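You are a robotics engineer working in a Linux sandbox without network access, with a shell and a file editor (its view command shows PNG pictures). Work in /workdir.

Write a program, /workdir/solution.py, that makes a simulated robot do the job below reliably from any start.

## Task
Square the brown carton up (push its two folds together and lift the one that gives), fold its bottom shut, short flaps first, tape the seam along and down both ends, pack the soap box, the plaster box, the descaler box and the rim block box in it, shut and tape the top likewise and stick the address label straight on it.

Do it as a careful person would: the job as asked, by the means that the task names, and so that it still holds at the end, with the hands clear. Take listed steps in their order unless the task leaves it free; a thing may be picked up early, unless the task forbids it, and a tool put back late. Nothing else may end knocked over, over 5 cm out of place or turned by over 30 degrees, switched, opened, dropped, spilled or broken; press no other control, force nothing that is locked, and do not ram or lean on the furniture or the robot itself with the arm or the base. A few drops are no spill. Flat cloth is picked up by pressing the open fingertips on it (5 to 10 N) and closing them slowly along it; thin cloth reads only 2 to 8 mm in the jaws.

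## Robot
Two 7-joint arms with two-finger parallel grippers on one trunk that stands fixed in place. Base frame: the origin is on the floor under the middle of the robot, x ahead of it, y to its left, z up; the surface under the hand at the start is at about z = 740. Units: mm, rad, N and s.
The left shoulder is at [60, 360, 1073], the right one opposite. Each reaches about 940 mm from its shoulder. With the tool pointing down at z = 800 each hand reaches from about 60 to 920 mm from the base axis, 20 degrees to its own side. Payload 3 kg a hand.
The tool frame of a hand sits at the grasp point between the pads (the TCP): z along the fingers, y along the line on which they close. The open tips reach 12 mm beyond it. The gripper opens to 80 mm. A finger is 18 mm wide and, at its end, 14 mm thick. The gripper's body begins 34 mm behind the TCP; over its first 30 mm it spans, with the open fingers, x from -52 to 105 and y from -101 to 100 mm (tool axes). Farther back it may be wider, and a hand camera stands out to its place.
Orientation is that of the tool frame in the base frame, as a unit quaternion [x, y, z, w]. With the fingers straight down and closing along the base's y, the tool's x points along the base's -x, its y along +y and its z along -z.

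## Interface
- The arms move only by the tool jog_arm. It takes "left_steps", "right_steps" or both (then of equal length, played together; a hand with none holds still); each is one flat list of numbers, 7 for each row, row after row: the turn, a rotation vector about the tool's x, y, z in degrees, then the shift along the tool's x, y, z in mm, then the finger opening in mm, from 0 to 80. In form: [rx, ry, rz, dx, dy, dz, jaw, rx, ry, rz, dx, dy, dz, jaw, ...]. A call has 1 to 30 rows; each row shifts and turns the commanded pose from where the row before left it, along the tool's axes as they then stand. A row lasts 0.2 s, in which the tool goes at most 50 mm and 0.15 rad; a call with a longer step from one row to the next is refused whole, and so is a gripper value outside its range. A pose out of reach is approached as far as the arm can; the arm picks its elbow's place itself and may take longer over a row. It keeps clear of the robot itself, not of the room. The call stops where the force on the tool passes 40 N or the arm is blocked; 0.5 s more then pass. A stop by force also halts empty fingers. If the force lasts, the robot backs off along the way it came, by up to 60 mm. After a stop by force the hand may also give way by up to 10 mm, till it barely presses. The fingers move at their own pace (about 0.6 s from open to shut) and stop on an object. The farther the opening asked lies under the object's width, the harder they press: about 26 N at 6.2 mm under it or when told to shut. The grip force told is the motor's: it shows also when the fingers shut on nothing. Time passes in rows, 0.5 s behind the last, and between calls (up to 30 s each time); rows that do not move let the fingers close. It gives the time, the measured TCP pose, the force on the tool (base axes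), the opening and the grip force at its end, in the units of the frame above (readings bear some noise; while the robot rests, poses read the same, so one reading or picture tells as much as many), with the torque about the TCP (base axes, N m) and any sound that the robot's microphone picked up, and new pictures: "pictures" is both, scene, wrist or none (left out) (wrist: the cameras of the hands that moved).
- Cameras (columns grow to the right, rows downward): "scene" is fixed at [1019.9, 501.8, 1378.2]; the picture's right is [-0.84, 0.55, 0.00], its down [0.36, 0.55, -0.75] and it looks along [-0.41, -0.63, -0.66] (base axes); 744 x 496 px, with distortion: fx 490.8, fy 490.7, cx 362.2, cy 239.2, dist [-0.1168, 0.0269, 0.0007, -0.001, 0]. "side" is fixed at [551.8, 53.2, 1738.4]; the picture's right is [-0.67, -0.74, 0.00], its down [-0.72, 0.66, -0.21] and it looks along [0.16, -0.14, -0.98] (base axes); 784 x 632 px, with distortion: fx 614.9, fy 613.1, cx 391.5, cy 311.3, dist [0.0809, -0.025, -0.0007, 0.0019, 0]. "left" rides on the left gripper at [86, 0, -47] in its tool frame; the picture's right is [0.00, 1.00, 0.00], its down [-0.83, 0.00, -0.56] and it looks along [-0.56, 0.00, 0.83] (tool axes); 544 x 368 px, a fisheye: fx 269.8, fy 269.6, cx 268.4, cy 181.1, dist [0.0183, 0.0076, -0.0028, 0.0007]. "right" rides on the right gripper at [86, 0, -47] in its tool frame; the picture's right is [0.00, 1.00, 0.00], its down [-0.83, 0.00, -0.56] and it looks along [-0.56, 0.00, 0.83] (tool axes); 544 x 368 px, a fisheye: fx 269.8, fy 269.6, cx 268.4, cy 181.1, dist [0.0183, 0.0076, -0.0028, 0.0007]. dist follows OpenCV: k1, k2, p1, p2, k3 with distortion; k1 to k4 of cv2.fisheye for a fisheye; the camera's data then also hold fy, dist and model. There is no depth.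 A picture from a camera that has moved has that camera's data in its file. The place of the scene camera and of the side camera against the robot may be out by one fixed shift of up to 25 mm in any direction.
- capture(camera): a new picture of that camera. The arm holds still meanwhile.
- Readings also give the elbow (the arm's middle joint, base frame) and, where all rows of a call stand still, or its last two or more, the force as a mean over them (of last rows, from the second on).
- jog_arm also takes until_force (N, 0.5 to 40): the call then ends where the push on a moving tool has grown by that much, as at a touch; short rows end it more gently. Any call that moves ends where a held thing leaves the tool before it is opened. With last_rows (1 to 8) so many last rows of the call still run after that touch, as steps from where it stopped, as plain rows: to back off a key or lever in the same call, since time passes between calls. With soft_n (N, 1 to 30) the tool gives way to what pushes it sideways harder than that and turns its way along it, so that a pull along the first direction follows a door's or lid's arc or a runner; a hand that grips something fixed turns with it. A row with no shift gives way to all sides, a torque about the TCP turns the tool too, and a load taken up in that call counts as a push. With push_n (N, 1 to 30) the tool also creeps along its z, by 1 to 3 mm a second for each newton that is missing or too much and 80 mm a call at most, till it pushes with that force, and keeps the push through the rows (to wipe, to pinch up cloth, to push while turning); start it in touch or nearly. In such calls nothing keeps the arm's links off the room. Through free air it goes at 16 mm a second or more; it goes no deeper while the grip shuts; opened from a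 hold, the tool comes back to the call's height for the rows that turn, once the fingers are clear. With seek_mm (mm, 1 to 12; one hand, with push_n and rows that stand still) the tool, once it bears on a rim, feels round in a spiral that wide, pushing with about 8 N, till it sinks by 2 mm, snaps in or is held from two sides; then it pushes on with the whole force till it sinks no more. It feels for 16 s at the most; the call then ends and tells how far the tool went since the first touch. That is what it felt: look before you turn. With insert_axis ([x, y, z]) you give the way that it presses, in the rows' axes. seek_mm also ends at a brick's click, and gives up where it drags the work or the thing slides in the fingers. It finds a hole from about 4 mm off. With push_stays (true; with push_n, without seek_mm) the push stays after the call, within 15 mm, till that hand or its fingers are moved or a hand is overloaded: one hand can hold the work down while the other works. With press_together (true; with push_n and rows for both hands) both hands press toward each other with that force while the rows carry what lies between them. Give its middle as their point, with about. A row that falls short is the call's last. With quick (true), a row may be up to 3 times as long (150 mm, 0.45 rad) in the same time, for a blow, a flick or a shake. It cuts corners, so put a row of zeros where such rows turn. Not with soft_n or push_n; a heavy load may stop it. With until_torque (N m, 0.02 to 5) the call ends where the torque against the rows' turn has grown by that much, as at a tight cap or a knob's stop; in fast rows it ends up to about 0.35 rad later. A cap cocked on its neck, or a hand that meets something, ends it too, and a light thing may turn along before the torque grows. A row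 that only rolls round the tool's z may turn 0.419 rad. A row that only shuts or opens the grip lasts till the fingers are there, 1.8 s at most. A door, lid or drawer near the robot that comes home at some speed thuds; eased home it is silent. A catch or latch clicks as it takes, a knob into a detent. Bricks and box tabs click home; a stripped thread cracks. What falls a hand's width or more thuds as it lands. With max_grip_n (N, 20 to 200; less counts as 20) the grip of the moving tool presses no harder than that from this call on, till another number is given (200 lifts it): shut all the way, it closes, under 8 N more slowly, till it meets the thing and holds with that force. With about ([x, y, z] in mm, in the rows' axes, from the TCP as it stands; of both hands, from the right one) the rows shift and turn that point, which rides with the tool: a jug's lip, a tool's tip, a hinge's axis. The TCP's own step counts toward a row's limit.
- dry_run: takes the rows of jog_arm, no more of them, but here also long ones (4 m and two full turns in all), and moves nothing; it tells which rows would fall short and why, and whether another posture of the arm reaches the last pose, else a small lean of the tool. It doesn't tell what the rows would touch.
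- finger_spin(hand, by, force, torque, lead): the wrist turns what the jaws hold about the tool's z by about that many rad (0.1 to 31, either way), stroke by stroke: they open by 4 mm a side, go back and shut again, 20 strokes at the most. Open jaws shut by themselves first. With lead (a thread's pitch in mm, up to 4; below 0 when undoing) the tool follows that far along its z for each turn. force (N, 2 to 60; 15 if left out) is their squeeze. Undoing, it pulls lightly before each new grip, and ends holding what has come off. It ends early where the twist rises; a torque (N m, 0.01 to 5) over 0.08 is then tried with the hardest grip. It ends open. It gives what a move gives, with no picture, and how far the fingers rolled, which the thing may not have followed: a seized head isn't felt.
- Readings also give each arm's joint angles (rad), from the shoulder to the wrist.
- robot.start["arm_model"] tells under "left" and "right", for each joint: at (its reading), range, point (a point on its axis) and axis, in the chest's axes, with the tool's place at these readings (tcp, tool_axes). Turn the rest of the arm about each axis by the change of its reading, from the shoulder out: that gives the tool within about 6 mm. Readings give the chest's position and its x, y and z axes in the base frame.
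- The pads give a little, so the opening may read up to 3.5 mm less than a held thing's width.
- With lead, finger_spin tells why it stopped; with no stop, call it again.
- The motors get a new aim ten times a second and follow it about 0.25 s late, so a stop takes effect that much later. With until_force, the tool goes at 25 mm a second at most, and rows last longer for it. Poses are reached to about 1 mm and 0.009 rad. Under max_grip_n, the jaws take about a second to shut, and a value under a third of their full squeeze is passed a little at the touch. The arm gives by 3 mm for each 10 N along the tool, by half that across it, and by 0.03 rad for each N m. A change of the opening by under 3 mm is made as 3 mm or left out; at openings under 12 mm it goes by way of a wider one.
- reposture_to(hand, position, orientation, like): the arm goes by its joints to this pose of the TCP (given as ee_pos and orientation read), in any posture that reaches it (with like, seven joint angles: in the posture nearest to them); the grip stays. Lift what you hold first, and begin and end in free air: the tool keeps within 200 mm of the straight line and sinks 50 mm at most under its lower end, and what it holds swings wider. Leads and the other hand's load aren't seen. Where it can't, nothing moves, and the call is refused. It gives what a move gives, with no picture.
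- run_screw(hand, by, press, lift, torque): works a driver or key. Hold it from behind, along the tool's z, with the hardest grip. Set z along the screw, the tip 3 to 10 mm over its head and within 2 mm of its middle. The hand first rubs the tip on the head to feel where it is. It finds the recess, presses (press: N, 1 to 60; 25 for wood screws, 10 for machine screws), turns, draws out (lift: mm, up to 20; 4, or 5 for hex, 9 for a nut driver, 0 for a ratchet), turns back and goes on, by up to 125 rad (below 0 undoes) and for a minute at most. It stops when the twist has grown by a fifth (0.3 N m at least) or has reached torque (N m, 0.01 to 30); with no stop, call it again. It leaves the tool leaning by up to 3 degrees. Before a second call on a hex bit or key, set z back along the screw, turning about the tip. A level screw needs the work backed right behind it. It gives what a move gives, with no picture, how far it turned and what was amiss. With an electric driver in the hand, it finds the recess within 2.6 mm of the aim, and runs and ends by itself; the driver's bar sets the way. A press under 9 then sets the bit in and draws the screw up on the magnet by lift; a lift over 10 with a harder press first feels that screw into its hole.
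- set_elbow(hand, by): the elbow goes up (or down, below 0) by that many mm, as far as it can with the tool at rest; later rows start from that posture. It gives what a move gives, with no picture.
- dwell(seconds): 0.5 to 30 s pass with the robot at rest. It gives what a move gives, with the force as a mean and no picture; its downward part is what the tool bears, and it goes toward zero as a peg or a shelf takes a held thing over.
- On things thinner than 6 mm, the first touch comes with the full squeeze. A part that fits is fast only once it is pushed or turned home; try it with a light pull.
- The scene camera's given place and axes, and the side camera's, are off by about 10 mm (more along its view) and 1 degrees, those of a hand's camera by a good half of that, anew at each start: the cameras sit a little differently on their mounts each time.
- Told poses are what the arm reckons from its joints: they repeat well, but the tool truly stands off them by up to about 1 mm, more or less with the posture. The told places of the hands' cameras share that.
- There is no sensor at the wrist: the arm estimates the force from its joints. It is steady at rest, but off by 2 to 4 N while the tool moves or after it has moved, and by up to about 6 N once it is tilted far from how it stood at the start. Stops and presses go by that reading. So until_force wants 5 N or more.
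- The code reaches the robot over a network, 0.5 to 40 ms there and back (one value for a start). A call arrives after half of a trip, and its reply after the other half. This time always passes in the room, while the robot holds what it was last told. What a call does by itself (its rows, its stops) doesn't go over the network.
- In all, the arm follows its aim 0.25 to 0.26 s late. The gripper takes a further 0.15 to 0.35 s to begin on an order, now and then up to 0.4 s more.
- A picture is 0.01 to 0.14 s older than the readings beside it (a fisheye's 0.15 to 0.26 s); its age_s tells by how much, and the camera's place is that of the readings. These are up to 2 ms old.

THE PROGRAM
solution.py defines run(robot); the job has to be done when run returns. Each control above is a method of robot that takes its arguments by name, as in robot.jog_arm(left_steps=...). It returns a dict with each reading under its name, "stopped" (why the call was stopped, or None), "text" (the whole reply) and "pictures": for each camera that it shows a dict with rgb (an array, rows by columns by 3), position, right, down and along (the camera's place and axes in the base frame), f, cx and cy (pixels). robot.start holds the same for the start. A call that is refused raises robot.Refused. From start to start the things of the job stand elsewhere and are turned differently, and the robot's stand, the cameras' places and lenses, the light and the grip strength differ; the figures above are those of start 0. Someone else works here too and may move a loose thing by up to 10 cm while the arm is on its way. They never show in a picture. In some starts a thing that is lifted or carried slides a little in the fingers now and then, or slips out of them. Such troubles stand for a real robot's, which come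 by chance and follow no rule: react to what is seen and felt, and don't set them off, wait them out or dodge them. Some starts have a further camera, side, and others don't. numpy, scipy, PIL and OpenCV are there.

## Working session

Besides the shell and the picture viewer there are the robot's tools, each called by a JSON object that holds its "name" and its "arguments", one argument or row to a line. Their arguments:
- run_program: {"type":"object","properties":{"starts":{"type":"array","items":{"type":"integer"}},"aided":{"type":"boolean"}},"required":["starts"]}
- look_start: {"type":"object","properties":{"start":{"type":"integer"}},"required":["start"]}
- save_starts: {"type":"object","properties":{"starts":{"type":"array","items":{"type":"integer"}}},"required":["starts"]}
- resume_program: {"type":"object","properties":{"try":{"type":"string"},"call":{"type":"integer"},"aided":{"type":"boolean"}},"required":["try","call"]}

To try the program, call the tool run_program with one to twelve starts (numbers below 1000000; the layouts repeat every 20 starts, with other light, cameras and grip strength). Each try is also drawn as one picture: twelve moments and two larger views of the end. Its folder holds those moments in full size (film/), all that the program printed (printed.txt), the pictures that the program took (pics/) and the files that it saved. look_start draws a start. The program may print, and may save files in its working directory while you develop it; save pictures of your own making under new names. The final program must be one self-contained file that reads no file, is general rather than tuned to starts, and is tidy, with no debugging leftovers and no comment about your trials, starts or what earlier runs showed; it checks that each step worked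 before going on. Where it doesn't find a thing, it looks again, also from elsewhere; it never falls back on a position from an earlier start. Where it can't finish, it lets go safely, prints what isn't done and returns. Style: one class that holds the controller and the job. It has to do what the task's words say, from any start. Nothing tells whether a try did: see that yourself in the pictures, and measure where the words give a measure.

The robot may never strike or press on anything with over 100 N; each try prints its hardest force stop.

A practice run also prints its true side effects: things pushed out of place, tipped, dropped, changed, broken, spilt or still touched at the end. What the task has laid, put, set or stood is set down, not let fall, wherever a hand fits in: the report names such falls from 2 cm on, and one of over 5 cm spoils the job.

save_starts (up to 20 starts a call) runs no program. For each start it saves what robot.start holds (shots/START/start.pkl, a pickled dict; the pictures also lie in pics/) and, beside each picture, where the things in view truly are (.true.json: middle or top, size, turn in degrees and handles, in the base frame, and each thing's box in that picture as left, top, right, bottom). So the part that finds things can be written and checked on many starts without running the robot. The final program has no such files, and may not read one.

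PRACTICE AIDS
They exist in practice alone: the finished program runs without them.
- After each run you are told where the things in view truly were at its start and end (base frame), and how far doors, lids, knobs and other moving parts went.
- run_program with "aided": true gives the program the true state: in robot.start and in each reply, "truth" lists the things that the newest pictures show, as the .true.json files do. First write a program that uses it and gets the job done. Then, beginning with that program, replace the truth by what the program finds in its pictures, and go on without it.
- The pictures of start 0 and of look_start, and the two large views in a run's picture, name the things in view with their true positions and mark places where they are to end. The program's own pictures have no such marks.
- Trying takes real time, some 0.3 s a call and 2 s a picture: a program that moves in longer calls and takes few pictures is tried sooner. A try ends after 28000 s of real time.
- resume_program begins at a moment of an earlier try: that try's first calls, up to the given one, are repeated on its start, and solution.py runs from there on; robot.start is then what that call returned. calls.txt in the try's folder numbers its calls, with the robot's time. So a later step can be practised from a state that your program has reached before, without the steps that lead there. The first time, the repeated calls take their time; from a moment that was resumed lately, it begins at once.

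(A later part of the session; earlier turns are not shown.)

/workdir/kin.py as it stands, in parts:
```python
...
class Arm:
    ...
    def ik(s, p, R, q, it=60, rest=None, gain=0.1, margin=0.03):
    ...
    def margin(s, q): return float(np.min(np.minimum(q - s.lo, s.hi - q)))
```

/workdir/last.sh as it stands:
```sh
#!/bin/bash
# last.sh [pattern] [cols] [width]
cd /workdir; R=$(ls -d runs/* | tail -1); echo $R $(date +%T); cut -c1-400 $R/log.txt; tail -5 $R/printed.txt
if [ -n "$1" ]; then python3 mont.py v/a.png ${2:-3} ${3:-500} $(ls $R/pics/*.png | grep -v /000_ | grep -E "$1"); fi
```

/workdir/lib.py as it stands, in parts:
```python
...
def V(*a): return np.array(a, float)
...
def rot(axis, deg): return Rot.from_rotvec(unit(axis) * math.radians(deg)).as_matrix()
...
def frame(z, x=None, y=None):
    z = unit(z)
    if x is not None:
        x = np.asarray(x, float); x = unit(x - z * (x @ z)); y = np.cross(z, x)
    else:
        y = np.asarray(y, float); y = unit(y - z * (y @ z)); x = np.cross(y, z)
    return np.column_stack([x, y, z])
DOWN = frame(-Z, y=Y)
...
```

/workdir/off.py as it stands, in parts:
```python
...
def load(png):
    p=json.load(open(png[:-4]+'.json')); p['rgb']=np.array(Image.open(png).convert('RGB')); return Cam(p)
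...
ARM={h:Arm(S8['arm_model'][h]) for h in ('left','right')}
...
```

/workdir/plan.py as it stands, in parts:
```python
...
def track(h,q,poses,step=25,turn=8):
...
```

```bash
cd /workdir; for f in sq.py fl.py gunlib.py f2.py pk.py tp.py e17.py; do echo "#### $f"; cat $f; done
```

```text
#### sq.py
sn=lambda a:math.sin(math.radians(a)); cs=lambda a:math.cos(math.radians(a))
up=lambda a,z:(a[0]+z*Z,)+tuple(a[1:])
def ang(b):
    T=b.tr(); c=T['carton']; a=180-T['back wall']['now'] if 'back wall' in T else T['left wall']['now']
    log(f"      th={a:.1f} tilt {c['tilt']} at {c['centre']} yaw {c['yaw']}"); return a
def drag(b,goal):
    for i in range(3):
        b.snap('scene'); k=b.tr()['carton']; u=rot(Z,k['yaw'])@X; c=V(*k['centre'][:2],740)
        d=goal-c; dy=-90-k['yaw']
        if np.linalg.norm(d)<12: return
        m=c+85*u; R=rot(Z,-dy)@DOWN; m2=goal-85*Y
        b.go(right=[(m+Z*80,R,80),(m+Z*32,R,80)],left=(V(560,150,1000),DOWN,50)); b.go(right=(m+Z*21.5,R,80),step=3)
        b.go(right=(m+(m2-m)*1.3+Z*21.5,rot(Z,dy*1.3)@R,80),step=12,turn=2,tag='drag')
        b.go(right=up(b.cmd['right'],80)); ang(b)
def square(b,goal,psi,JW=50):
    k=b.tr()['carton']; u=rot(Z,k['yaw'])@X; c=V(*k['centre'][:2],740); w=np.cross(Z,u); B=c+120*u+3.5*Z
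    def hand(sg,P,t,e=-9):
        R=rot(w,sg*t)@frame(-Z,x=sg*u); return (P-R@V(e,0,12),R,JW)
    L=lambda be,t,d: hand(-1,B+(-cs(be)*u+sn(be)*Z)*(240-d),t)
    def Rr(be,t,d=0,e=6):
        r=cs(be)*u+sn(be)*Z; m=sn(be)*u-cs(be)*Z; no=cs(t)*u-sn(t)*Z; f=-sn(t)*u-cs(t)*Z
        P=B+r*(170-d)+no*min(3,be/8)+e*f
        if be>30: P=P+m*max(0,3.5-(P-B)@m)
        return hand(1,P,t)
    L0=lambda d: up(L(0,5,d),-1)
    b.go(left=[up(L0(-9),70),L0(-9)],right=[up(Rr(1.9,-5,-9),70),Rr(1.9,-5,-9)],step=40)
    b.go(left=L0(11),right=Rr(1.9,-5,11),step=5)
    b.go(left=[L0(11),L0(11),L0(10),L0(3)],right=[Rr(6,-4,11),Rr(12,2,11),Rr(22,10,9),Rr(36,15,2)],step=8); a=ang(b)
    if a<20: raise Abort()
    for bl,br,t in ((12,42,17),(25,48,19),(38,54,22),(52,58,28),(64,62,35)):
        b.go(left=L(bl,min(45,7+bl*.8),1),right=Rr(br,t,1,8),step=10,tag=f'{bl} {br}'); ang(b)
    W=((64,45,32,55),(64,28,27,68),(64,12,22,80),(64,4,20,90))
    b.go(left=[L(bl,tl,0) for bl,br,t,tl in W],right=[Rr(br,t,1,6 if br>5 else 4) for bl,br,t,tl in W],step=12,tag='lower'); ang(b)
    mid=B+85*u+155*Z
    cl=lambda d,dz=0: hand(-1,mid-u*(88.5-d)+dz*Z,90,0)
    def plate(d,dz=0):
        R=frame(-u,x=-w); return (mid+u*(88.5-d+12)+dz*Z,R,80)
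    cot=lambda a:cs(a)/sn(a)
    b.go(left=[cl(-103,35),cl(-164*cot(63))],step=10,tag='slide'); ang(b)
    b.go(right=[hand(1,B+188*u+25*Z,25),hand(1,B+192*u+110*Z,50),plate(-8,35),plate(101*cot(63)-5)],step=15); ang(b)
    for W in ((70,),(80,90)):
        b.go(left=[cl(-164*cot(a)) for a in W],right=[plate(101*cot(a)-3) for a in W],step=10,tag='up'); ang(b)
    b.go(left=cl(5),right=plate(5),step=3,tag='clamp'); ang(b)
    def carry(M,Q,roll=0):
        p,R,j=cl(5); R=Q@R; p=M+Q@(p-mid); tip=p+R@V(0,0,12); R=rot(Z,roll)@R
        q,S,i=plate(5)
        return (tip-R@V(0,0,12)-Q@u*9*sn(abs(roll)),R,j),(M+Q@(q-mid),Q@S,i)
    dy=-90-k['yaw']-psi; roll=min(psi,14); goal=goal+135.5*Z+rot(Z,-psi)@X*35
    W=[carry(mid+30*Z,np.eye(3))]+[carry(mid+30*Z+(goal+62*Z-mid-30*Z)*f,rot(Z,(dy+roll)*f)@rot(-u,90*f)) for f in np.linspace(0,1,7)[1:]]
    b.go(left=[a[0] for a in W],right=[a[1] for a in W],step=15,turn=6,tag='flip'); ang(b)
    W=[carry(goal+(62-52*f)*Z,rot(Z,dy+roll*(1-f))@rot(-u,90),roll*f) for f in (.33,.66,1)]
    Q=rot(Z,dy); v=Q@u
    b.go(left=[a[0] for a in W],right=[a[1] for a in W],step=10,tag='yaw',pictures='scene'); ang(b)
    W=carry(goal,Q@rot(-u,90),roll)
    b.go(left=W[0],right=W[1],step=4,tag='down'); ang(b); b.angles()
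    b.go(left=(W[0][0]-v*15,),right=(W[1][0]+v*15,),step=5,tag='open',pictures='scene'); ang(b); b.angles()
    b.go(left=(W[0][0]-v*30+Z*150,),right=(W[1][0]+v*30+Z*150,),tag='away'); b.snap('side'); ang(b); b.angles()
    return True
#### fl.py
def cframe(b):
    T=b.tr()
    a=rot(Z,T['carton']['yaw'])@X
    if a[0]<0: a=-a
    if 'back wall' in T: c=(V(*T['carton']['centre'])+V(*T['back wall']['centre']))/2
    else: c=V(*T['inside'].get('top'))
    c[2]=740; return c,a,np.cross(Z,a)
def short_flaps(b,c,a,n,rim,top=134,skip=False):
    def H(sg,x,z):
        R=rot(n,-12)@frame(-Z,x=-sg*n); j=80 if sg<0 else 66
        return (c+a*sg*(120-x)+Z*(rim-4+z)+sg*(j/2+14)*(rot(n,-12)@a)-R@V(26,0,12),R,j)
    def arc(ph): 
        return (46*sn(ph)-3.5*cs(ph),50*cs(ph)+3.5*sn(ph)) if ph<=90 else (46*sn(ph),(46*sn(ph)-14)*cs(ph)/sn(ph)+3.5/sn(ph)-(ph-90)*.08)
    if not skip: b.go(left=[up(b.cmd['left'],0),H(-1,-20,110)],right=[up(b.cmd['right'],0),H(1,-14,100)],tag='over')
    b.go(left=H(-1,-20,55),right=H(1,-14,55),step=20); b.angles()
    for ph in ((10,30,60,90),(110,120),(top,)):
        b.go(left=[H(-1,*arc(p)) for p in ph],right=[H(1,*arc(p)) for p in ph],step=8,tag=f'ph{ph}'); b.angles()
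    b.snap('scene')
    b.go(left=[H(-1,*arc(90)),H(-1,20,45),H(-1,-10,110)],right=[H(1,*arc(90)),H(1,20,45),H(1,0,100)],step=12,tag='out',pictures='scene'); b.angles()
def long_flaps(b,c,a,n,rim,second=False):
    def H(sg,x,z,t,off=0,ov=0,j=80,e=9):
        R=rot(a,-sg*t)@frame(-Z,x=n); return (c+off*a+n*sg*(85-x)+Z*(rim+z)-R@V(e*sg,0,12-ov),R,j)
    pol=lambda ph,r,d=0:(r*sn(ph)-3.5*cs(ph),r*cs(ph)+3.5*sn(ph)-d)
    F=lambda sg,ph,d:H(sg,*pol(ph,85,d),np.interp(ph,(15,80),(90,58)),-145,16)
    RA=rot(a,30)@frame(-Z,x=n)
    A=lambda y,z:(c+n*y+Z*(rim+z)-RA@V(-9,0,12),RA,80)
    if not second:
        b.go(left=[H(1,-70,170,30,-125),H(1,-60,125,80,-125)],tag='left out')
        b.go(right=[(c-n*40+Z*(rim+190),rot(a,15)@frame(-Z,x=-a),80),A(5,170)],tag='roll')
        b.go(right=[A(5,130),A(-3,60)],step=25,tag='A over'); b.angles()
        b.go(right=A(-6,-8),step=6,tag='A down',pictures='scene'); b.angles()
    b.snap('side'); c,a,n=cframe(b)
    b.go(left=[F(1,0,-15)],step=20); b.go(left=[F(1,0,-2)],step=5); b.go(left=F(1,0,4),step=2,tag='B on')
    b.go(left=[F(1,p,4) for p in (10,20,30,40,45)],step=4,tag='B45'); b.angles()
    p=b.cmd['right'][0]; zz=rot(a,30)@Z
    b.go(right=[(p+zz*30,RA,80),(p+zz*120,RA,80),H(-1,-30,130,70,-100),F(-1,0,-25)],step=15,tag='A out'); b.angles()
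    for W in ((55,65),(75,82)):
        b.go(left=[F(1,p,4) for p in W],step=6,tag=f'B{W}'); b.angles()
    b.go(left=[F(1,p,0) for p in (70,55,40)]+[up(F(1,30,0),50),H(1,-40,130,70,-145)],step=12,tag='out'); b.angles()
    b.go(right=[F(-1,0,-2)],step=5); b.go(right=F(-1,0,4),step=2,tag='R on')
    b.go(right=[F(-1,p,4) for p in (10,20,30,40,45)],step=4,tag='R45'); b.angles()
    for W in ((55,65),(75,82)):
        b.go(right=[F(-1,p,4) for p in W],step=6,tag=f'R{W}'); b.angles()
    b.go(right=[F(-1,p,0) for p in (70,55,40)]+[up(F(-1,30,0),60)],step=12,tag='out',pictures='scene'); b.angles()
def hold_flaps(b,c,a,n,rim,x=-70):
    RH=rot(n,-30)@frame(-Z,x=-a); H=lambda z,j:(c+a*x+Z*(rim+z)-RH@V(9,0,12),RH,j)
    b.go(left=[H(140,80),H(90,80)],tag='over'); b.sync('left'); b.go(left=H(80,80))
    for W in ((30,35,40,45),(50,55,60,65,70),(75,80,85,90,93)):
        b.go(left=[H(85*cs(p)+3.5*sn(p)-2,float(np.clip(2*(83-85*sn(p-8)),30,80))) for p in W],step=4,tag='hold'); b.angles()
#### gunlib.py
def gun_true(b):
    """gun frame (origin at roller) from truth"""
    t=b.tr().get('red tape gun')
    if not t: return None
    return t
def gun_frame(s, alpha, up=Z):
    a=math.radians(alpha); gx=-math.cos(a)*s-math.sin(a)*up; gy=-math.sin(a)*s+math.cos(a)*up
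    return np.column_stack([gx,gy,np.cross(gx,gy)])
def gun_in_tool(b,h='right'):
    t=b.tr().get('red tape gun')
    if not t: log('     no gun'); return
    p,R=b.pose(h); c=R.T@(np.array(t['centre'])-p); k=R.T@(np.array(t['handles'][0])-p)
    log('     gun in tool: centre',np.round(c),'handle',np.round(k),'yaw',t['yaw'],'tilt',t['tilt'])
    return c,k
GR=rot(Y,-1); TP=V(-182,33.5,-3)
TR=GR.T@frame(-Z,x=-X)
def gtool(r,al,s):
    G=gun_frame(s,al); return (r+G@TP,G@TR,0)
#### f2.py
def clampers(M,Q,tl,tr,d,jaw=50):
    out=[]; a,n,z=Q.T
    for sg,t in ((1,tl),(-1,tr)):
        R=frame(-sg*n*cs(t)+a*sn(t),x=-a)
        out.append((M+sg*n*(88.5-d)-R@V(9*(t>3)+0*t,0,12)*V(1,1,1) if False else M+sg*n*(88.5-d)-R@V(9 if t>3 else 0,0,12),R,jaw))
    return out
def both(b,W,**k): return b.go(left=[w[0] for w in W],right=[w[1] for w in W],**k)
def cinfo(b):
    T=b.tr(); log('     ',*[f"{n}={T[n]['centre']} y{T[n].get('yaw')} t{T[n].get('tilt')};" for n in ('carton','back wall') if n in T])
def quarter(b,M0,psi0,M1,psi1,lever,tl,tr):
    H=lambda M,Q,d:clampers(M,Q,tl,tr,d); Q0=rot(Z,-psi0); h0=M0[2]-740; Q1=rot(Z,-psi1)@rot(Y,90)
    both(b,[H(M0,Q0,-12)],step=25,tag='near'); both(b,[H(M0,Q0,5)],step=3,tag='clamp',pictures='scene'); cinfo(b)
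    W=[]
    for f in np.linspace(0,1,10):
        M=M0+(M1-M0)*f; M[2]=740+16+lever*sn(90*f)+h0*cs(90*f); W.append(H(M,rot(Z,-psi0-(psi1-psi0)*f)@rot(Y,90*f),5))
    both(b,W,step=20,turn=6,tag='flip',pictures='scene'); cinfo(b)
    both(b,[H(M1,Q1,5)],step=4,tag='down'); both(b,[H(M1,Q1,-25)],step=6,tag='open',pictures='scene'); cinfo(b); b.angles()
    return H(M1+Z*180,Q1,-60)
def flip2(b,c,a,n):
    psi=math.degrees(math.atan2(-a[1],a[0])); Q0=rot(Z,-psi); M0=c+Q0@V(-50,0,143)
    H=lambda M,Q,d:clampers(M,Q,20,0,d)
    both(b,[H(M0+Z*120,Q0,-70),H(M0+Z*20,Q0,-30)],step=25,tag='approach')
    quarter(b,M0,psi,V(645,-165,740+173.5),0,173.5,20,0)
    W=quarter(b,V(645+46.5-85,-165,740+150),0,V(645+26.5,-152,740+85),0,85,20,10)
    both(b,[W],tag='away'); b.snap('side'); cinfo(b)
def gun_down(b):
    G0=rot(Z,9); g=V(695,-619,769)+G0@V(48,0,-3); R=frame(-Z,x=-G0[:,0])
    b.go(right=[(V(700,-520,1050),R,0),(g+Z*100,R,0),(g+Z*25,R,0)],step=25,turn=5,tag='gun over',pictures='scene'); gun_in_tool(b)
    b.go(right=(g,R,0),step=4,tag='gun down'); b.go(right=[(g,R,44)]*3+[(g+Z*150,R,44)],step=25,tag='off',pictures='scene'); b.angles()
def shift(b,c,a,c1,psi1):
    psi=math.degrees(math.atan2(-a[1],a[0]))
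    def H(c,psi,d,dz=0):
        Q=rot(Z,-psi); return clampers(c+Q@V(-25,0,70+dz),Q@rot(Y,90),20,20,d,80)
    both(b,[H(c,psi,-70,170),H(c,psi,-30,20),H(c,psi,-12)],step=25,tag='approach',pictures='scene'); cinfo(b); both(b,[H(c,psi,5)],step=3,tag='clamp'); cinfo(b); both(b,[H(c,psi,5,12)],step=6); cinfo(b)
    both(b,[H(c,psi,5,12),H(c1,psi1,5,12),H(c1,psi1,5)],step=8,turn=3,tag='shift'); cinfo(b); both(b,[H(c1,psi1,-25)],step=6,tag='open',pictures='scene'); cinfo(b)
    both(b,[H(c1,psi1,-50,170)],tag='away')
def home(b,z=1020):
    b.go(left=(V(600,60,z),DOWN,80),right=(V(620,-400,z),DOWN,80),tag='home')
#### pk.py
def pack(b,c,a,n):
    T=b.tr()
    def P(x,z,tilt=0,j=0,y=-27,lean=4):
        return (c+a*x+n*y+Z*z,rot(n,-tilt)@rot(a,-lean)@frame(-Z,x=n),j)
    for name,x,tilt,z0,push in (('descaler box',18,5,7+10,64),('plaster box',18,5,7+14,15),('rim block box',-17,-3,7+10,0),('soap box',0,0,39+5,0)):
        t=T[name]; l,w,h=t['size']; u=rot(Z,t['yaw'])@X; u=u*np.sign(u[1]); g=V(*t['centre'][:2],740+h-2)
        if g[0]>750: g[2]+=0
        R=rot(u,-12*(g[0]>750))@rot(np.cross(u,Z),-6)@frame(-Z,x=u)
        b.go(left=[(V(*b.cmd['left'][0][:2],990),),(V(*g[:2],990),R,w+22),(g+Z*50,R,w+22)],tag='over '+name); b.go(left=(g,R,w+22),step=12)
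        b.go(left=[(g,R,0)]*2,max_grip_n=20,tag='grip')
        z=z0+h-2
        b.go(left=[(g+Z*30,R,0),(V(*g[:2],985),R,0),P(0,245,tilt*.3)],step=30,tag='carry',pictures='both')
        if 'left wall' in b.tr() and 'right wall' in b.tr(): c=(V(*b.tr()['left wall']['centre'])+V(*b.tr()['right wall']['centre']))/2*V(1,1,0)+740*Z; log(c)
        b.go(left=[P(0,150,tilt*.3),P(x,z+20,tilt)],step=15,tag='in'); b.go(left=P(x,z,tilt),step=5,tag='set')
        b.go(left=[P(x,z,tilt,w+14)]*3+[P(x,z+15,tilt,w+14)],step=12,tag='release',pictures='both'); cinfo(b); log('   ',b.tr().get(name,{}).get('centre'))
        if push:
            zt=7+h+4
            b.go(left=[P(-23,62,-10,0,lean=6),P(-23,62,-10,0,lean=6),P(-23,zt,-10,0,lean=6)],step=8,tag='behind')
            b.go(left=[P(-20,zt,-10,40,lean=6),P(-12,zt+3,-5,80),P(push-54,zt+2,0,80),P(push-54,zt+2,0,80),P(0,50,0,50)] if push>30 else [P(-20,zt,-10,42,lean=6)]*4+[P(-20,zt+10,-8,20)],step=4,tag='push',pictures='both'); cinfo(b); log('   ',b.tr().get(name,{}).get('centre'))
        b.go(left=[P(0,150,0,b.jaw['left']),P(0,240,0,b.jaw['left'])],step=20,tag='out'); cinfo(b)
    b.go(left=(V(600,100,1050),DOWN,80)); b.snap('side'); b.angles()
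#### tp.py
def gun_pick(b):
    G0=rot(Z,9); g=V(695,-619,769)+G0@V(48,0,-3); R=frame(-Z,x=-G0[:,0])
    b.go(right=[(g+50*Z,R,44)]); b.sync('right'); b.go(right=(g,R,44),step=15)
    b.go(right=[(None,None,0)]*5,tag='grip')
    b.go(right=[(g+150*Z,R,0),(V(700,-520,1000),R,0)],step=15,tag='lift',pictures='scene'); gun_in_tool(b)
def tape(b,c,a,n,rim):
    T=lambda x,z,al,y=0: gtool(c+a*x+n*y+Z*(rim+3.5+z),al,-a)
    def st(tag,*W,step=4,pic=None,**k):
        b.go(right=[T(*w) for w in W],step=step,turn=3 if step<10 else 5,tag=tag,**k)
        if pic: b.snap(pic); gun_in_tool(b)
    st('hang',(100,90,80,-130),(160,60,90),(160,-62,100),step=25); b.sync('right')
    st('near',(142,-62,100),step=8,pic='scene')
    st('touch',(120,-62,100),step=3)
    st('up',(120,-42,100)); st('up',(120,-22,100)); st('up',(121,-3,100))
    st('corner',(126,8,97),(126,16,93),(120,19,90),(110,18,86)); b.angles()
    st('press',(106,7,82),step=2); b.angles()
    st('top',(70,5,80),(30,5,80),(-5,5,80),step=6,pic='scene'); b.angles()
    RL=rot(a,-45)@frame(-Z,x=n); L=lambda z,x=10,y=48:(c+a*x+n*y+Z*(rim+3.5+z)-RL@V(9,0,12),RL,80)
    p,R,j=*b.cmd['left'],b.jaw['left']
    b.go(left=[(p+Z*25,R,j)],step=5,tag='left up'); b.angles()
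    b.go(left=[(p+Z*60-a*40+n*30,R,j),(c-a*110+n*170+Z*(rim+90),rot(a,-30)@frame(-Z,x=n-a),80),L(50,10,80),L(12)],tag='hop'); b.sync('left')
    b.go(left=L(-6),step=3,tag='hold2'); b.angles()
    st('top',(-50,5,70),(-90,6,55),(-116,7,44),step=6,pic='scene'); b.angles()
    st('out',(-130,12,40),(-150,12,32),(-152,-6,25),step=6,pic='scene')
    st('touch',(-124,-6,25),step=3)
    for z in (-20,-35,-50,-65): st(f'z{z}',(-124,z,25))
    b.snap('scene'); gun_in_tool(b)
    for al in (35,45,55,65): st(f'al{al}',(-124-max(0,al-42)*.3,-65,al))
    st('off',(-160,-60,60),(-200,-40,60),step=8,pic='scene')
    st('off',(-200,100,80,-200),step=30)
    b.go(left=up(b.cmd['left'],80)); b.angles()
#### e17.py
def ends(b,c,a,rim):
    n=np.cross(Z,a); home(b)
    p,R=look_pose(c-a*260+Z*(rim+40),c-a*120+Z*(rim-50),-a); b.go(left=(p,R,80),pictures='wrist')
    b.go(left=(V(560,100,1000),DOWN,80))
    p,R=look_pose(c+a*220-n*40+Z*(rim+70),c+a*120+Z*(rim-50),a)
    b.go(right=[(V(750,-350,900+rim),frame(-Z,x=-Y),80),(p+Z*40,R,80),(p,R,80)],pictures='wrist')
def main(robot):
    b = Bot(robot); rim=102; c=b.mem['c']; a=b.mem['a']; n=np.cross(Z,a)
    b.snap('scene'); b.snap('side'); b.angles(); gun_in_tool(b)
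    T=lambda x,z,al,y=0: gtool(c+a*x+n*y+Z*(rim+3.5+z),al,-a)
    def st(tag,*W,step=4,pic=None,**k):
        b.go(right=[T(*w) for w in W],step=step,turn=3 if step<10 else 5,tag=tag,**k)
        if pic: b.snap(pic); gun_in_tool(b)
    st('near',(142,-45,100),step=8)
    st('touch',(120,-45,100),step=3)
    for z in (-37,-29,-21,-13,-5): st(f'up{z}',(120,z,100))
    st('corner',(121,2,100));st('corner',(126,8,97),(126,16,93));st('corner',(120,19,90),(110,18,86)); b.angles()
    st('press',(108,9,82),step=2); b.angles()
    for x in (90,70,50,30,10,-5): st(f'top{x}',(x,7,80),step=6)
    RL=rot(a,-45)@frame(-Z,x=n); L=lambda z,x=10,y=48:(c+a*x+n*y+Z*(rim+3.5+z)-RL@V(9,0,12),RL,80)
    p,R,j=*b.cmd['left'],b.jaw['left']
    b.go(left=[(p+Z*25,R,j)],step=5,tag='left up'); b.angles()
    b.go(left=[(p+Z*60-a*40+n*30,R,j),(c-a*110+n*170+Z*(rim+90),rot(a,-30)@frame(-Z,x=n-a),80),L(50,10,80),L(12)],tag='hop'); b.sync('left')
    b.go(left=L(-6),step=3,tag='hold2'); b.angles()
    for x in (-30,-50,-70,-90,-105,-116): st(f'top{x}',(x,6,np.interp(x,(-116,-5),(44,80))),step=6)
    st('out',(-130,12,40),(-150,12,32),(-152,-6,25),step=6)
    st('touch',(-124,-6,25),step=3)
    for z in (-14,-22,-30,-38,-45): st(f'z{z}',(-124,z,25))
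    for al in (35,45,55,65): st(f'al{al}',(-124-max(0,al-42)*.3,-45,al))
    for x in (-140,-160,-200,-240): st('off',(x,-45,60),step=8)
    st('off',(-200,100,80,-200),step=30)
    b.go(left=up(b.cmd['left'],80)); b.angles()
    gun_down(b); ends(b,c,a,rim)
```

```bash
cd /workdir; cat l2.sh off.py plan.py mont.py crop.py; ls runs | tail -5; ls shots/8 shots/8/*; cat shots/8/pics/*scene.true.json | head -c 5000
```

```text
#!/bin/bash
/workdir/last.sh "$@" | tr '\n' '~' | sed 's/~      th/ th/g' | tr '~' '\n' | sed -E 's/\.0//g; s/ w[0-9.]+//g' | sed -E "s/ T [^ ]*//g" | cut -c1-260
import json, glob, sys
from PIL import Image, ImageDraw
from mont import mont
for f in ('lib.py','cam.py','kin.py'): exec(open('/workdir/'+f).read())
np.set_printoptions(precision=2, suppress=True, linewidth=160)
def load(png):
    p=json.load(open(png[:-4]+'.json')); p['rgb']=np.array(Image.open(png).convert('RGB')); return Cam(p)
S8=pickle.load(open('/workdir/shots/8/start.pkl','rb'))
ARM={h:Arm(S8['arm_model'][h]) for h in ('left','right')}
def grid(c,z,x0,x1,y0,y1,res=0.5,step=20):
    """top view, +x up, +y left"""
    im=Image.fromarray(c.ortho(V(x1,y1,z),-Y,-X,int((y1-y0)/res),int((x1-x0)/res),res)); d=ImageDraw.Draw(im,'RGBA')
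    for x in range(int(math.ceil(x0/step)*step),int(x1),step):
        d.line([(0,(x1-x)/res),(im.width,(x1-x)/res)],fill=(255,255,255,60)); d.text((0,(x1-x)/res),str(x),fill=(255,255,0))
    for y in range(int(math.ceil(y0/step)*step),int(y1),step):
        d.line([((y1-y)/res,0),((y1-y)/res,im.height)],fill=(255,255,255,60)); d.text(((y1-y)/res,14),str(y),fill=(255,255,0))
    return im
from off import *
exec(open('/workdir/gunlib.py').read())
def spheres(h,q,jaw=40):
    p,R,P,A=ARM[h].fk(q); side=A[5]*(1 if h=='right' else -1); W=P[4]
    f=A[4]*np.sign(A[4]@(P[3]-W)); S=[]
    for t in (0,.33,.66): S.append((P[1]+t*(P[2]-P[1]),62,'upper'))
    for k in (-35,35): S.append((P[3]+k*A[3],60,'elbow'))
    for d in (384,320,250): S.append((W+f*d,58,'fore'))
    for d,o,r in ((190,45,40),(140,75,32),(90,85,32),(45,80,40),(0,65,52)): S.append((W+f*d+side*o,r,'strip'))
    S.append((W,55,'wrist'))
    for z in (-245,-205,-165,-135): S.append((p+R@V(0,0,z),48,'l7'))
    S.append((p+R@V(42,0,-200)*0+(W+P[6]-R[:,2]*107)/2,50,'l6'))
    for y in (-75,-38,0,38,75):
        S.append((p+R@V(0,y,-58),24,'hand')); S.append((p+R@V(0,y,-78),28,'hand'))
    S.append((p+R@V(86,0,-50),19,'cam')); S.append((p+R@V(55,0,-85),12,'cam')); S.append((p+R@V(-38,0,-60),18,'box'))
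    return S
def box(c,size,yaw=0): return (np.array(c,float),rot(Z,yaw),np.array(size)/2)
ROOM={'table':box((930,-200,720),(746,1400,40)),'boxes':box((710,110,757),(240,280,34)),'feeder':box((910,90,777),(200,200,76)),'card':box((1130,-250,900),(230,420,320))}
def clear(h,q,room=None,other=None):
    S=spheres(h,q); best=(999,'')
    for n,(c,R,hs) in (ROOM if room is None else room).items():
        for p,r,nm in S:
            d=np.abs(R.T@(p-c))-hs; d=np.linalg.norm(np.maximum(d,0))+min(d.max(),0)-r
            if d<best[0]: best=(round(float(d)),nm+'-'+n)
    if other is not None:
        for p2,r2,n2 in other:
            for p,r,nm in S:
                d=np.linalg.norm(p-p2)-r-r2
                if d<best[0]: best=(round(float(d)),nm+'-o'+n2)
    return best
def sols(h,p,R,n=40,seed=0):
    A=ARM[h]; rng=np.random.default_rng(seed); out=[]
    for i in range(n):
        q0=A.at if i==0 else np.clip(A.at+rng.normal(0,1,7)*V(.6,.5,.7,.4,1.3,.6,1.5),A.lo+.1,A.hi-.1)
        q,e=A.ik(p,R,q0,50)
        if e<1 and q[3]>0.5 and all(np.abs(q-o).max()>0.3 for o in out): out.append(q)
    return sorted(out,key=lambda q:-A.margin(q))
def track(h,q,poses,step=25,turn=8):
    A=ARM[h]; Q=[]; worst=0; c,S=A.fk(q)[:2]
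    for w in poses:
        p,R=w[:2]; rv=Rot.from_matrix(S.T@R).as_rotvec(); n=max(1,int(np.ceil(max(np.linalg.norm(p-c)/step,np.degrees(np.linalg.norm(rv))/turn))))
        for k in range(1,n+1):
            q,e=A.ik(c+(p-c)*k/n,S@Rot.from_rotvec(rv*k/n).as_matrix(),q,15); worst=max(worst,e)
        c,S=p,R; Q.append(q)
    return np.array(Q),worst
import sys
from PIL import Image, ImageDraw
def mont(files,out,cols=3,w=None,labels=None):
    ims=[Image.open(f).convert('RGB') if isinstance(f,str) else f for f in files]
    if w: ims=[i.resize((w,int(i.height*w/i.width)),Image.LANCZOS) for i in ims]
    W=max(i.width for i in ims);H=max(i.height for i in ims)
    rows=(len(ims)+cols-1)//cols
    M=Image.new('RGB',(W*cols,H*rows))
    d=ImageDraw.Draw(M)
    for k,i in enumerate(ims):
        M.paste(i,((k%cols)*W,(k//cols)*H))
        t=labels[k] if labels else (files[k].split('/')[-1] if isinstance(files[k],str) else '')
        d.rectangle([(k%cols)*W,(k//cols)*H,(k%cols)*W+7*len(t)+4,(k//cols)*H+13],fill=(0,0,0))
        d.text(((k%cols)*W+2,(k//cols)*H+1),t,fill=(255,255,0))
    M.save(out)
if __name__=='__main__':
    mont(sys.argv[4:],sys.argv[1],int(sys.argv[2]),int(sys.argv[3]) or None)
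import sys,glob
from PIL import Image
R=sorted(glob.glob('/workdir/runs/*'))[-1]; box=tuple(map(int,sys.argv[2].split(','))); k=float(sys.argv[3]); cols=int(sys.argv[4]) if len(sys.argv)>4 else 4
F=[f for f in sorted(glob.glob(R+'/pics/*'+sys.argv[1]+'.png')) if '/000_' not in f]
if len(sys.argv)>5: F=F[-int(sys.argv[5]):]
I=[Image.open(f).crop(box) for f in F]; w,h=int(I[0].width*k),int(I[0].height*k)
o=Image.new('RGB',(w*min(cols,len(I)),h*((len(I)+cols-1)//cols)))
for i,m in enumerate(I): o.paste(m.resize((w,h),Image.BICUBIC),(i%cols*w,i//cols*h))
o.save('/workdir/v/a.png'); print([f[-13:] for f in F])
053_start8
054_start8
055_start8
056_start8
057_start8
shots/8/start.pkl

shots/8:
pics
start.pkl

shots/8/pics:
000_left.json
000_left.png
000_left.true.json
000_right.json
000_right.png
000_right.true.json
000_scene.json
000_scene.png
000_scene.true.json
000_side.json
000_side.png
000_side.true.json
{"time_s": 0.0, "things": [{"name": "brown carton", "centre": [760.0, -165.0, 742.0], "size": [240.0, 101.0, 4.0], "yaw": -90.0, "tilt": 0, "foot_top_z": [740.0, 743.0]}, {"name": "soap box", "centre": [770.0, 40.0, 755.0], "size": [85.0, 54.0, 30.0], "yaw": -87.0, "tilt": 0, "foot_top_z": [740.0, 770.0], "box": [253, 182, 292, 225]}, {"name": "brown carton inside", "top": [715.0, -165.0, 828.0], "size": [228.0, 158.0], "yaw": -90.0}, {"name": "plaster box", "centre": [770.0, 165.0, 753.0], "size": [90.0, 52.0, 26.0], "yaw": -94.0, "tilt": 0, "foot_top_z": [740.0, 766.0], "box": [238, 149, 271, 187]}, {"name": "descaler box", "centre": [675.0, 40.0, 757.0], "size": [80.0, 48.0, 34.0], "yaw": -92.0, "tilt": 0, "foot_top_z": [740.0, 774.0], "box": [216, 197, 250, 239]}, {"name": "rim block box", "centre": [675.0, 165.0, 756.0], "size": [88.0, 50.0, 32.0], "yaw": -85.0, "tilt":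 0, "foot_top_z": [740.0, 772.0], "box": [198, 161, 234, 202]}, {"name": "address label", "centre": [895.0, 70.0, 815.0], "size": [76.0, 114.0, 0.0], "yaw": -90.0, "tilt": 0, "foot_top_z": [814.0, 816.0], "box": [285, 138, 345, 178]}, {"name": "brown carton back bottom flap", "centre": [666.0, -335.0, 752.0], "handles": [[631.0, -374.0, 752.0]], "moves": "turns", "axis": [0.0, -1.0, 0.0], "pivot": [709.0, -335.0, 752.0], "now": 0.0, "shut_open": [90.0, 0.0], "box": [252, 307, 346, 437]}, {"name": "brown carton right bottom flap", "centre": [670.0, -370.0, 745.0], "handles": [[635.0, -343.0, 744.0]], "moves": "turns", "axis": [0.0, 1.0, -0.03], "pivot": [713.0, -370.0, 745.0], "now": -0.0, "shut_open": [90.0, 0.0], "box": [303, 414, 346, 437]}, {"name": "brown carton back wall", "centre": [760.0, -335.0, 752.0], "moves": "turns", "axis": [-1.0, 0.0, 0.0], "pivot": [760.0, -455.0, 750.0], "now": 178.0, "shut_open": [90.0, 0.0], "box": [291, 284, 398, 416]}, {"name": "brown carton front bottom flap", "centre": [666.0, -165.0, 742.0], "handles": [[631.0, -126.0, 742.0]], "moves": "turns", "axis": [0.0, 1.0, 0.0], "pivot": [709.0, -165.0, 742.0], "now": 0.0, "shut_open": [90.0, 0.0], "box": [225, 260, 292, 325]}, {"name": "brown carton right wall", "centre": [760.0, -370.0, 745.0], "moves": "turns", "axis": [-1.0, 0.0, 0.0], "pivot": [760.0, -285.0, 743.0], "now": 2.0, "shut_open": [90.0, 0.0], "box": [349, 391, 394, 415]}, {"name": "brown carton left bottom flap", "centre": [670.0, -130.0, 749.0], "handles": [[635.0, -157.0, 750.0]], "moves": "turns", "axis": [0.0, -1.0, 0.03], "pivot": [713.0, -130.0, 749.0], "now": 0.0, "shut_open": [90.0, 0.0], "box": [227, 244, 293, 322]}, {"name": "brown carton left wall", "centre": [760.0, -130.0, 749.0], "moves": "turns", "axis": [-1.0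, 0.0, 0.0], "pivot": [760.0, -215.0, 750.0], "now": 2.0, "shut_open": [90.0, 0.0], "box": [263, 226, 336, 305]}, {"name": "label feeder", "centre": [921.0, 70.0, 777.0], "size": [120.0, 118.0, 75.0], "yaw": -90.0, "tilt": 0, "foot_top_z": [740.0, 815.0], "box": [293, 130, 359, 199]}, {"name": "brown carton back top flap", "centre": [854.0, -335.0, 752.0], "handles": [[889.0, -335.0, 752.0]], "moves": "turns", "axis": [0.0, 1.0, 0.0], "pivot": [811.0, -335.0, 752.0], "now": 0.0, "shut_open": [90.0, 0.0], "box": [339, 269, 437, 387]}]}
```

View /workdir/start0/pics/000_scene.png

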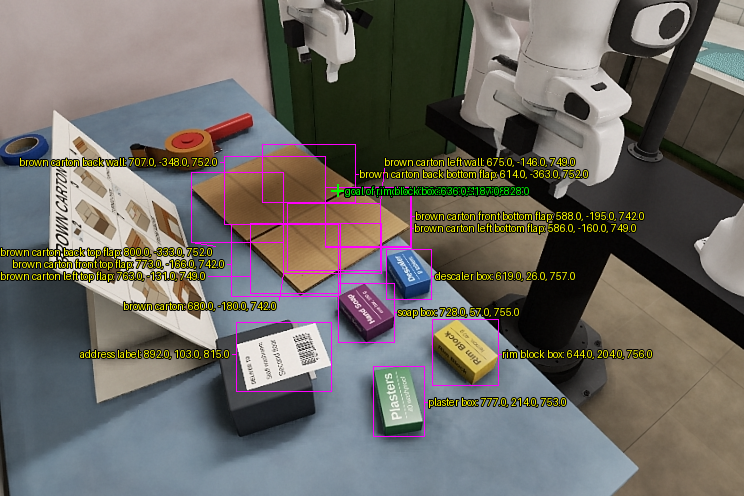

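View /workdir/start0/pics/000_side.png

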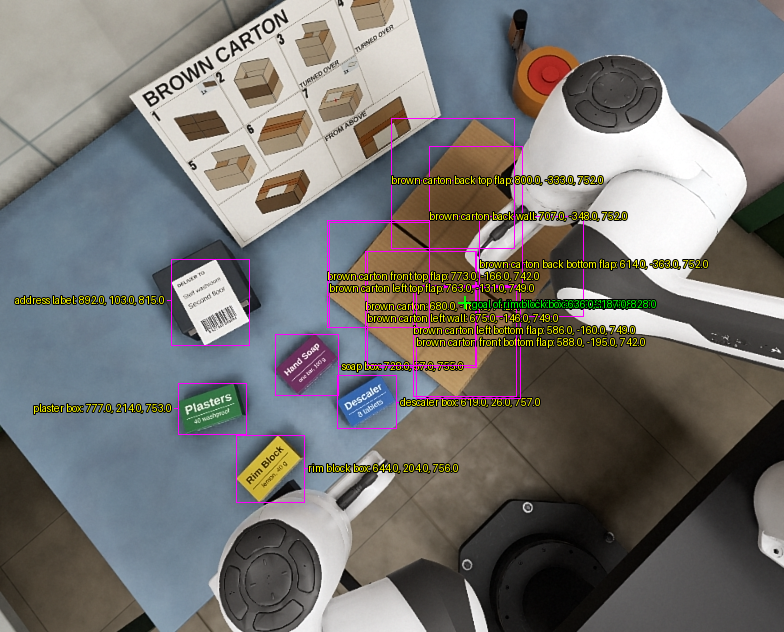

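```bash
cd /workdir; python3 - <<'E'
import json,glob,pickle
for s in range(20):
    T={}
    for f in glob.glob(f'shots/{s}/pics/*.true.json'):
        for t in json.load(open(f))['things']: T[t['name']]=t
    S=pickle.load(open(f'shots/{s}/start.pkl','rb'))
    f=lambda n:(lambda t:'%.0f,%.0f/%.0f'%(t['centre'][0],t['centre'][1],t['yaw']))(T[n]) if n in T else '-'
    print(s,'C',f('brown carton'),'S',f('soap box'),'P',f('plaster box'),'D',f('descaler box'),'R',f('rim block box'),'L',f('address label'),'F',f('label feeder'),'G',f('red tape gun'),[ (n,f(n)) for n in T if 'blue' in n or 'card' in n], 'side' in S['pictures'], [round(v) for v in S['left_ee_pos']],[round(v) for v in S['right_ee_pos']], [round(v) for v in S['chest position']])
E
```

```text
0 C 680,-180/-81 S 728,57/-89 P 777,214/-114 D 619,26/-101 R 644,204/-86 L 892,103/-102 F - G - [] True [536, 157, 1022] [627, -260, 1038] [0, 0, 1073]
1 C 718,-209/-72 S 816,4/-110 P 777,166/-106 D 682,33/-87 R 655,186/-81 L 916,106/-103 F 942,100/-103 G - [] True [643, 245, 1071] [474, -248, 1030] [0, 0, 1073]
2 C 685,-168/-74 S 763,38/-92 P 769,169/-94 D 665,27/-92 R 687,199/-78 L 855,139/-94 F - G - [] True [385, 626, 986] [483, -252, 996] [0, 0, 1073]
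3 C 738,-201/-91 S 785,3/-68 P 767,138/-103 D 666,27/-90 R 640,200/-115 L 895,99/-88 F 921,100/-88 G - [] True [663, 176, 1065] [459, -243, 1042] [0, 0, 1073]
4 C 705,-167/-78 S 725,38/-60 P 792,183/-109 D 621,26/-116 R 675,163/-75 L 895,44/-108 F 920,36/-108 G - [] True [632, 154, 1011] [512, -269, 1029] [0, 0, 1073]
5 C - S 765,46/-81 P 757,210/-95 D 644,52/-124 R 666,182/-79 L 883,73/-61 F - G - [] True [530, 152, 1021] [519, -263, 992] [0, 0, 1073]
6 C 759,-212/-95 S 704,48/-94 P 789,116/-88 D 613,24/-91 R 670,204/-65 L 897,140/-66 F 921,150/-66 G - [] True [580, 224, 983] [523, -302, 1026] [0, 0, 1073]
7 C 737,-208/-106 S 791,51/-98 P 790,188/-75 D 669,31/-85 R 675,164/-102 L 912,109/-54 F - G - [] True [581, 208, 1067] [543, -331, 1023] [0, 0, 1073]
8 C 760,-165/-90 S 770,40/-87 P 770,165/-94 D 675,40/-92 R 675,165/-85 L 895,70/-90 F 921,70/-90 G - [] True [569, 168, 1025] [558, -318, 1085] [0, 0, 1073]
9 C 760,-165/-90 S 770,40/-87 P 770,165/-94 D 675,40/-92 R 675,165/-85 L 895,70/-90 F - G - [] True [580, 210, 982] [616, -290, 1046] [0, 0, 1073]
10 C 760,-165/-90 S 770,40/-87 P 770,165/-94 D 675,40/-92 R 675,165/-85 L 895,70/-90 F - G - [] True [518, 176, 988] [538, -268, 1034] [0, 0, 1073]
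11 C 760,-165/-90 S 770,40/-87 P 770,165/-94 D 675,40/-92 R 675,165/-85 L 895,70/-90 F - G - [] True [638, 271, 994] [565, -278, 1014] [0, 0, 1073]
12 C 760,-165/-90 S 770,40/-87 P 770,165/-94 D 675,40/-92 R 675,165/-85 L 895,70/-90 F - G - [] True [526, 198, 1010] [544, -223, 1013] [0, 0, 1073]
13 C 760,-165/-90 S 770,40/-87 P 770,165/-94 D 675,40/-92 R 675,165/-85 L 895,70/-90 F 921,70/-90 G - [] True [619, 188, 998] [487, -286, 1067] [0, 0, 1073]
14 C 760,-165/-90 S 770,40/-87 P 770,165/-94 D 675,40/-92 R 675,165/-85 L 895,70/-90 F - G - [] True [525, 180, 1072] [514, -225, 1076] [0, 0, 1073]
15 C 760,-165/-90 S 770,40/-87 P 770,165/-94 D 675,40/-92 R 675,165/-85 L 895,70/-90 F - G - [] True [572, 227, 1036] [509, -254, 1004] [0, 0, 1073]
16 C 760,-165/-90 S 770,40/-87 P 770,165/-94 D 675,40/-92 R 675,165/-85 L 895,70/-90 F - G - [] True [580, 204, 1054] [577, -232, 1029] [0, 0, 1073]
17 C 760,-165/-90 S 770,40/-87 P 770,165/-94 D 675,40/-92 R 675,165/-85 L 895,70/-90 F - G - [] True [497, 136, 1017] [648, -255, 1029] [0, 0, 1073]
18 C 760,-165/-90 S 770,40/-87 P 770,165/-94 D 675,40/-92 R 675,165/-85 L 895,70/-90 F - G - [] True [577, 251, 976] [521, -235, 1020] [0, 0, 1073]
19 C 760,-165/-90 S 770,40/-87 P 770,165/-94 D 675,40/-92 R 675,165/-85 L 895,70/-90 F - G - [] True [632, 265, 1055] [499, -310, 1002] [0, 0, 1073]
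```

```bash
cd /workdir; tail -12 runs/057_start8/calls.txt | cut -c1-200; tail -22 runs/057_start8/log.txt | cut -c1-220; cat > p4.py <<'E'
from plan import *
sn=lambda a:math.sin(math.radians(a)); cs=lambda a:math.cos(math.radians(a))
L=[(892,103,-102),(916,106,-103),(855,139,-94),(895,44,-108),(883,73,-61),(897,140,-66),(912,109,-54),(895,70,-90)]
q0=ARM['left'].ik(V(600,60,1020),DOWN,ARM['left'].at,100)[0]
for x,y,yaw in L:
    d=rot(Z,yaw+90)@X; g=V(x,y,815)-d*47
    for t in (35,50):
        for sg in (1,-1):
            R=frame(d*cs(t)-Z*sn(t),x=sg*np.cross(Z,d))
            Q,w=track('left',q0,[(g-d*60+Z*100,R),(g,R)])
            print(x,y,yaw,t,sg,round(w,1),Q[-1],round(ARM['left'].margin(Q[-1]),2))
E
python3 p4.py
```

```text
277 565.9 s jog_arm
278 567.4 s jog_arm
279 570.0 s jog_arm
280 570.9 s jog_arm
281 577.4 s jog_arm
282 579.8 s jog_arm
283 581.7 s jog_arm
284 584.5 s jog_arm
285 588.2 s jog_arm
286 590.0 s jog_arm
287 591.7 s jog_arm
288 597.0 s jog_arm
[270] 553s z-45 | r 428,-44,910 err -2,-1,3/1 F -3.4,1.6,-3.6 w23.4
[271] 555s al35 | r 448,-54,934 err -1,-2,2/1 F -2.0,1.7,-4.9 w23.4
[272] 558s al45 | r 470,-63,955 err -0,-1,2/0 F -2.0,1.2,-5.1 w23.4
     ! heard: snap
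[273] 560s al55 | r 493,-73,971 err -0,-1,2/0 F -1.8,1.6,-4.8 w23.4
[274] 562s al65 | r 516,-82,983 err -2,0,4/1 F -6.5,3.6,-0.2 w23.1
[275] 563s off | r 496,-74,977 err 0,-1,2/0 F 1.3,0.8,-4.0 w22.1
[276] 564s off | r 477,-66,977 err -0,-1,2/1 F 0.7,0.4,-4.5 w22.1
[277] 566s off | r 441,-50,977 err -0,-2,2/0 F 0.7,1.2,-3.3 w22.1
[278] 567s off | r 404,-34,977 err -0,-2,2/0 F 1.1,0.4,-4.7 w22.1
[279] 570s off | r 419,-258,1133 err 1,-1,2/0 F -1.1,0.2,-5.0 w22.1
[280] 571s  | l 709,-116,934 F 1.1,2.6,-4.1 w79.9
     TR  rB90 fT90 kT90 lT90 rT90 kW90 lW90 rW90 ton=716,-79,792 y-24 t90 gun=441,-270,1090 y-26 t90
[282] 580s gun over | r 745,-610,793 err 2,1,2/0 F 0.7,-0.7,-1.5 w22.1
     gun in tool: centre [-47.  17.   5.] handle [46. -0. -7.] yaw 9.0 tilt 8
[283] 582s gun down | r 744,-612,769 err 2,-0,3/1 F 0.3,-0.7,-0.2 w22.1
[284] 584s off | r 745,-611,918 err 3,1,2/0 F -0.2,-0.8,-0.9 w43.9
     TR  rB90 fT90 kT90 lT90 rT90 kW90 lW90 rW90 ton=716,-79,792 y-24 t90 gun=788,-587,769 y9 t0
[285] 588s home | l 601,61,1021 F 1.3,1.4,-1.3 w79.9 | r 622,-400,1022 err 2,-0,2/0 F 0.1,-1.0,0.0 w79.9
[286] 590s  | l 530,-91,872 F -2.5,2.4,-0.8 w79.9
[287] 592s  | l 560,100,1001 F -0.4,0.5,-0.3 w79.9
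[288] 597s  | r 788,-235,873 F -0.5,-0.5,-0.8 w79.9
892 103 -102 35 1 0.0 [ 0.3   1.15 -0.13  1.01 -2.27 -0.04  0.82] 0.53
892 103 -102 35 -1 0.0 [ 0.35  1.14  0.05  1.37  0.47 -0.37  1.18] 0.21
892 103 -102 50 1 0.0 [ 0.16  1.06  0.1   1.32 -0.87  0.09 -0.76] 0.66
892 103 -102 50 -1 0.0 [ 0.45  1.06 -0.16  1.39  0.23  0.01  1.55] 0.52
916 106 -103 35 1 0.0 [ 0.36  1.28 -0.37  0.88 -1.68 -0.19  0.42] 0.39
916 106 -103 35 -1 0.0 [ 0.34  1.21  0.06  1.23  0.49 -0.29  1.13] 0.28
916 106 -103 50 1 0.0 [ 0.11  1.14  0.19  1.19 -0.79  0.15 -0.93] 0.58
916 106 -103 50 -1 0.0 [ 0.41  1.13 -0.14  1.25  0.25  0.08  1.5 ] 0.57
855 139 -94 35 1 0.0 [ 0.33  0.95 -0.12  1.36 -2.37  0.15  0.99] 0.49
855 139 -94 35 -1 0.0 [ 0.55  1.05 -0.21  1.62  0.44 -0.45  1.54] 0.13
855 139 -94 50 1 0.0 [ 0.28  0.93 -0.11  1.51 -1.1   0.03 -0.3 ] 0.61
855 139 -94 50 -1 0.0 [ 0.55  0.96 -0.29  1.64  0.12 -0.09  1.84] 0.24
895 44 -108 35 1 0.0 [ 0.42  1.28 -0.36  0.86 -1.7  -0.19  0.42] 0.38
895 44 -108 35 -1 0.0 [ 0.38  1.21  0.09  1.24  0.47 -0.3   1.1 ] 0.28
895 44 -108 50 1 0.0 [ 0.17  1.15  0.21  1.19 -0.81  0.16 -0.94] 0.58
895 44 -108 50 -1 0.0 [ 0.47  1.12 -0.12  1.25  0.23  0.07  1.49] 0.59
883 73 -61 35 1 0.0 [ 0.55  1.18 -0.14  1.03 -1.16  0.73  0.3 ] 0.54
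883 73 -61 35 -1 230.7 [ 1.17  1.7  -1.57  1.12  1.11  0.66  2.05] 0.03
883 73 -61 50 1 0.0 [ 0.46  1.18 -0.02  0.98 -0.86  0.74 -0.03] 0.55
883 73 -61 50 -1 142.7 [ 1.07  1.7  -1.53  0.97  1.24  0.86  2.05] 0.03
897 140 -66 35 1 0.0 [ 0.47  1.09 -0.19  1.2  -1.31  0.52  0.37] 0.64
897 140 -66 35 -1 105.1 [ 1.13  1.7  -1.38  1.23  1.16  0.44  2.05] 0.03
897 140 -66 50 1 0.0 [ 0.36  1.08 -0.05  1.17 -0.91  0.54 -0.08] 0.64
897 140 -66 50 -1 12.5 [ 1.05  1.66 -1.31  1.15  1.21  0.65  2.05] 0.03
912 109 -54 35 1 0.0 [ 0.5   1.35 -0.13  0.73 -1.02  0.86  0.18] 0.37
912 109 -54 35 -1 303.2 [ 1.02  1.7  -1.71  0.95  1.09  0.8   2.05] 0.03
912 109 -54 50 1 0.0 [ 0.43  1.41 -0.02  0.57 -0.74  0.93 -0.12] 0.32
912 109 -54 50 -1 233.2 [ 0.84  1.7  -1.7   0.68  1.23  1.    2.05] 0.03
895 70 -90 35 1 0.0 [ 0.45  1.13 -0.22  1.13 -1.59  0.16  0.39] 0.6
895 70 -90 35 -1 0.0 [ 0.85  1.32 -0.67  1.3   0.41 -0.13  2.05] 0.03
895 70 -90 50 1 0.0 [ 0.31  1.1   0.02  1.2  -0.92  0.28 -0.43] 0.63
895 70 -90 50 -1 0.1 [ 0.69  1.16 -0.45  1.27  0.16  0.15  2.05] 0.03
```

```bash
cd /workdir; python3 - <<'E'
from off import *
ims=[]
for s in (0,8,3):
    c=load(f'shots/{s}/pics/000_side.png')
    # card plane: foot x=1015, leaning
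    im=Image.fromarray(c.rgb); ims.append(im)
im=ims[0].crop((120,0,450,260)).resize((1320,1040),Image.LANCZOS); im.save('v/a.png')
E
```

```text
(no output)
```

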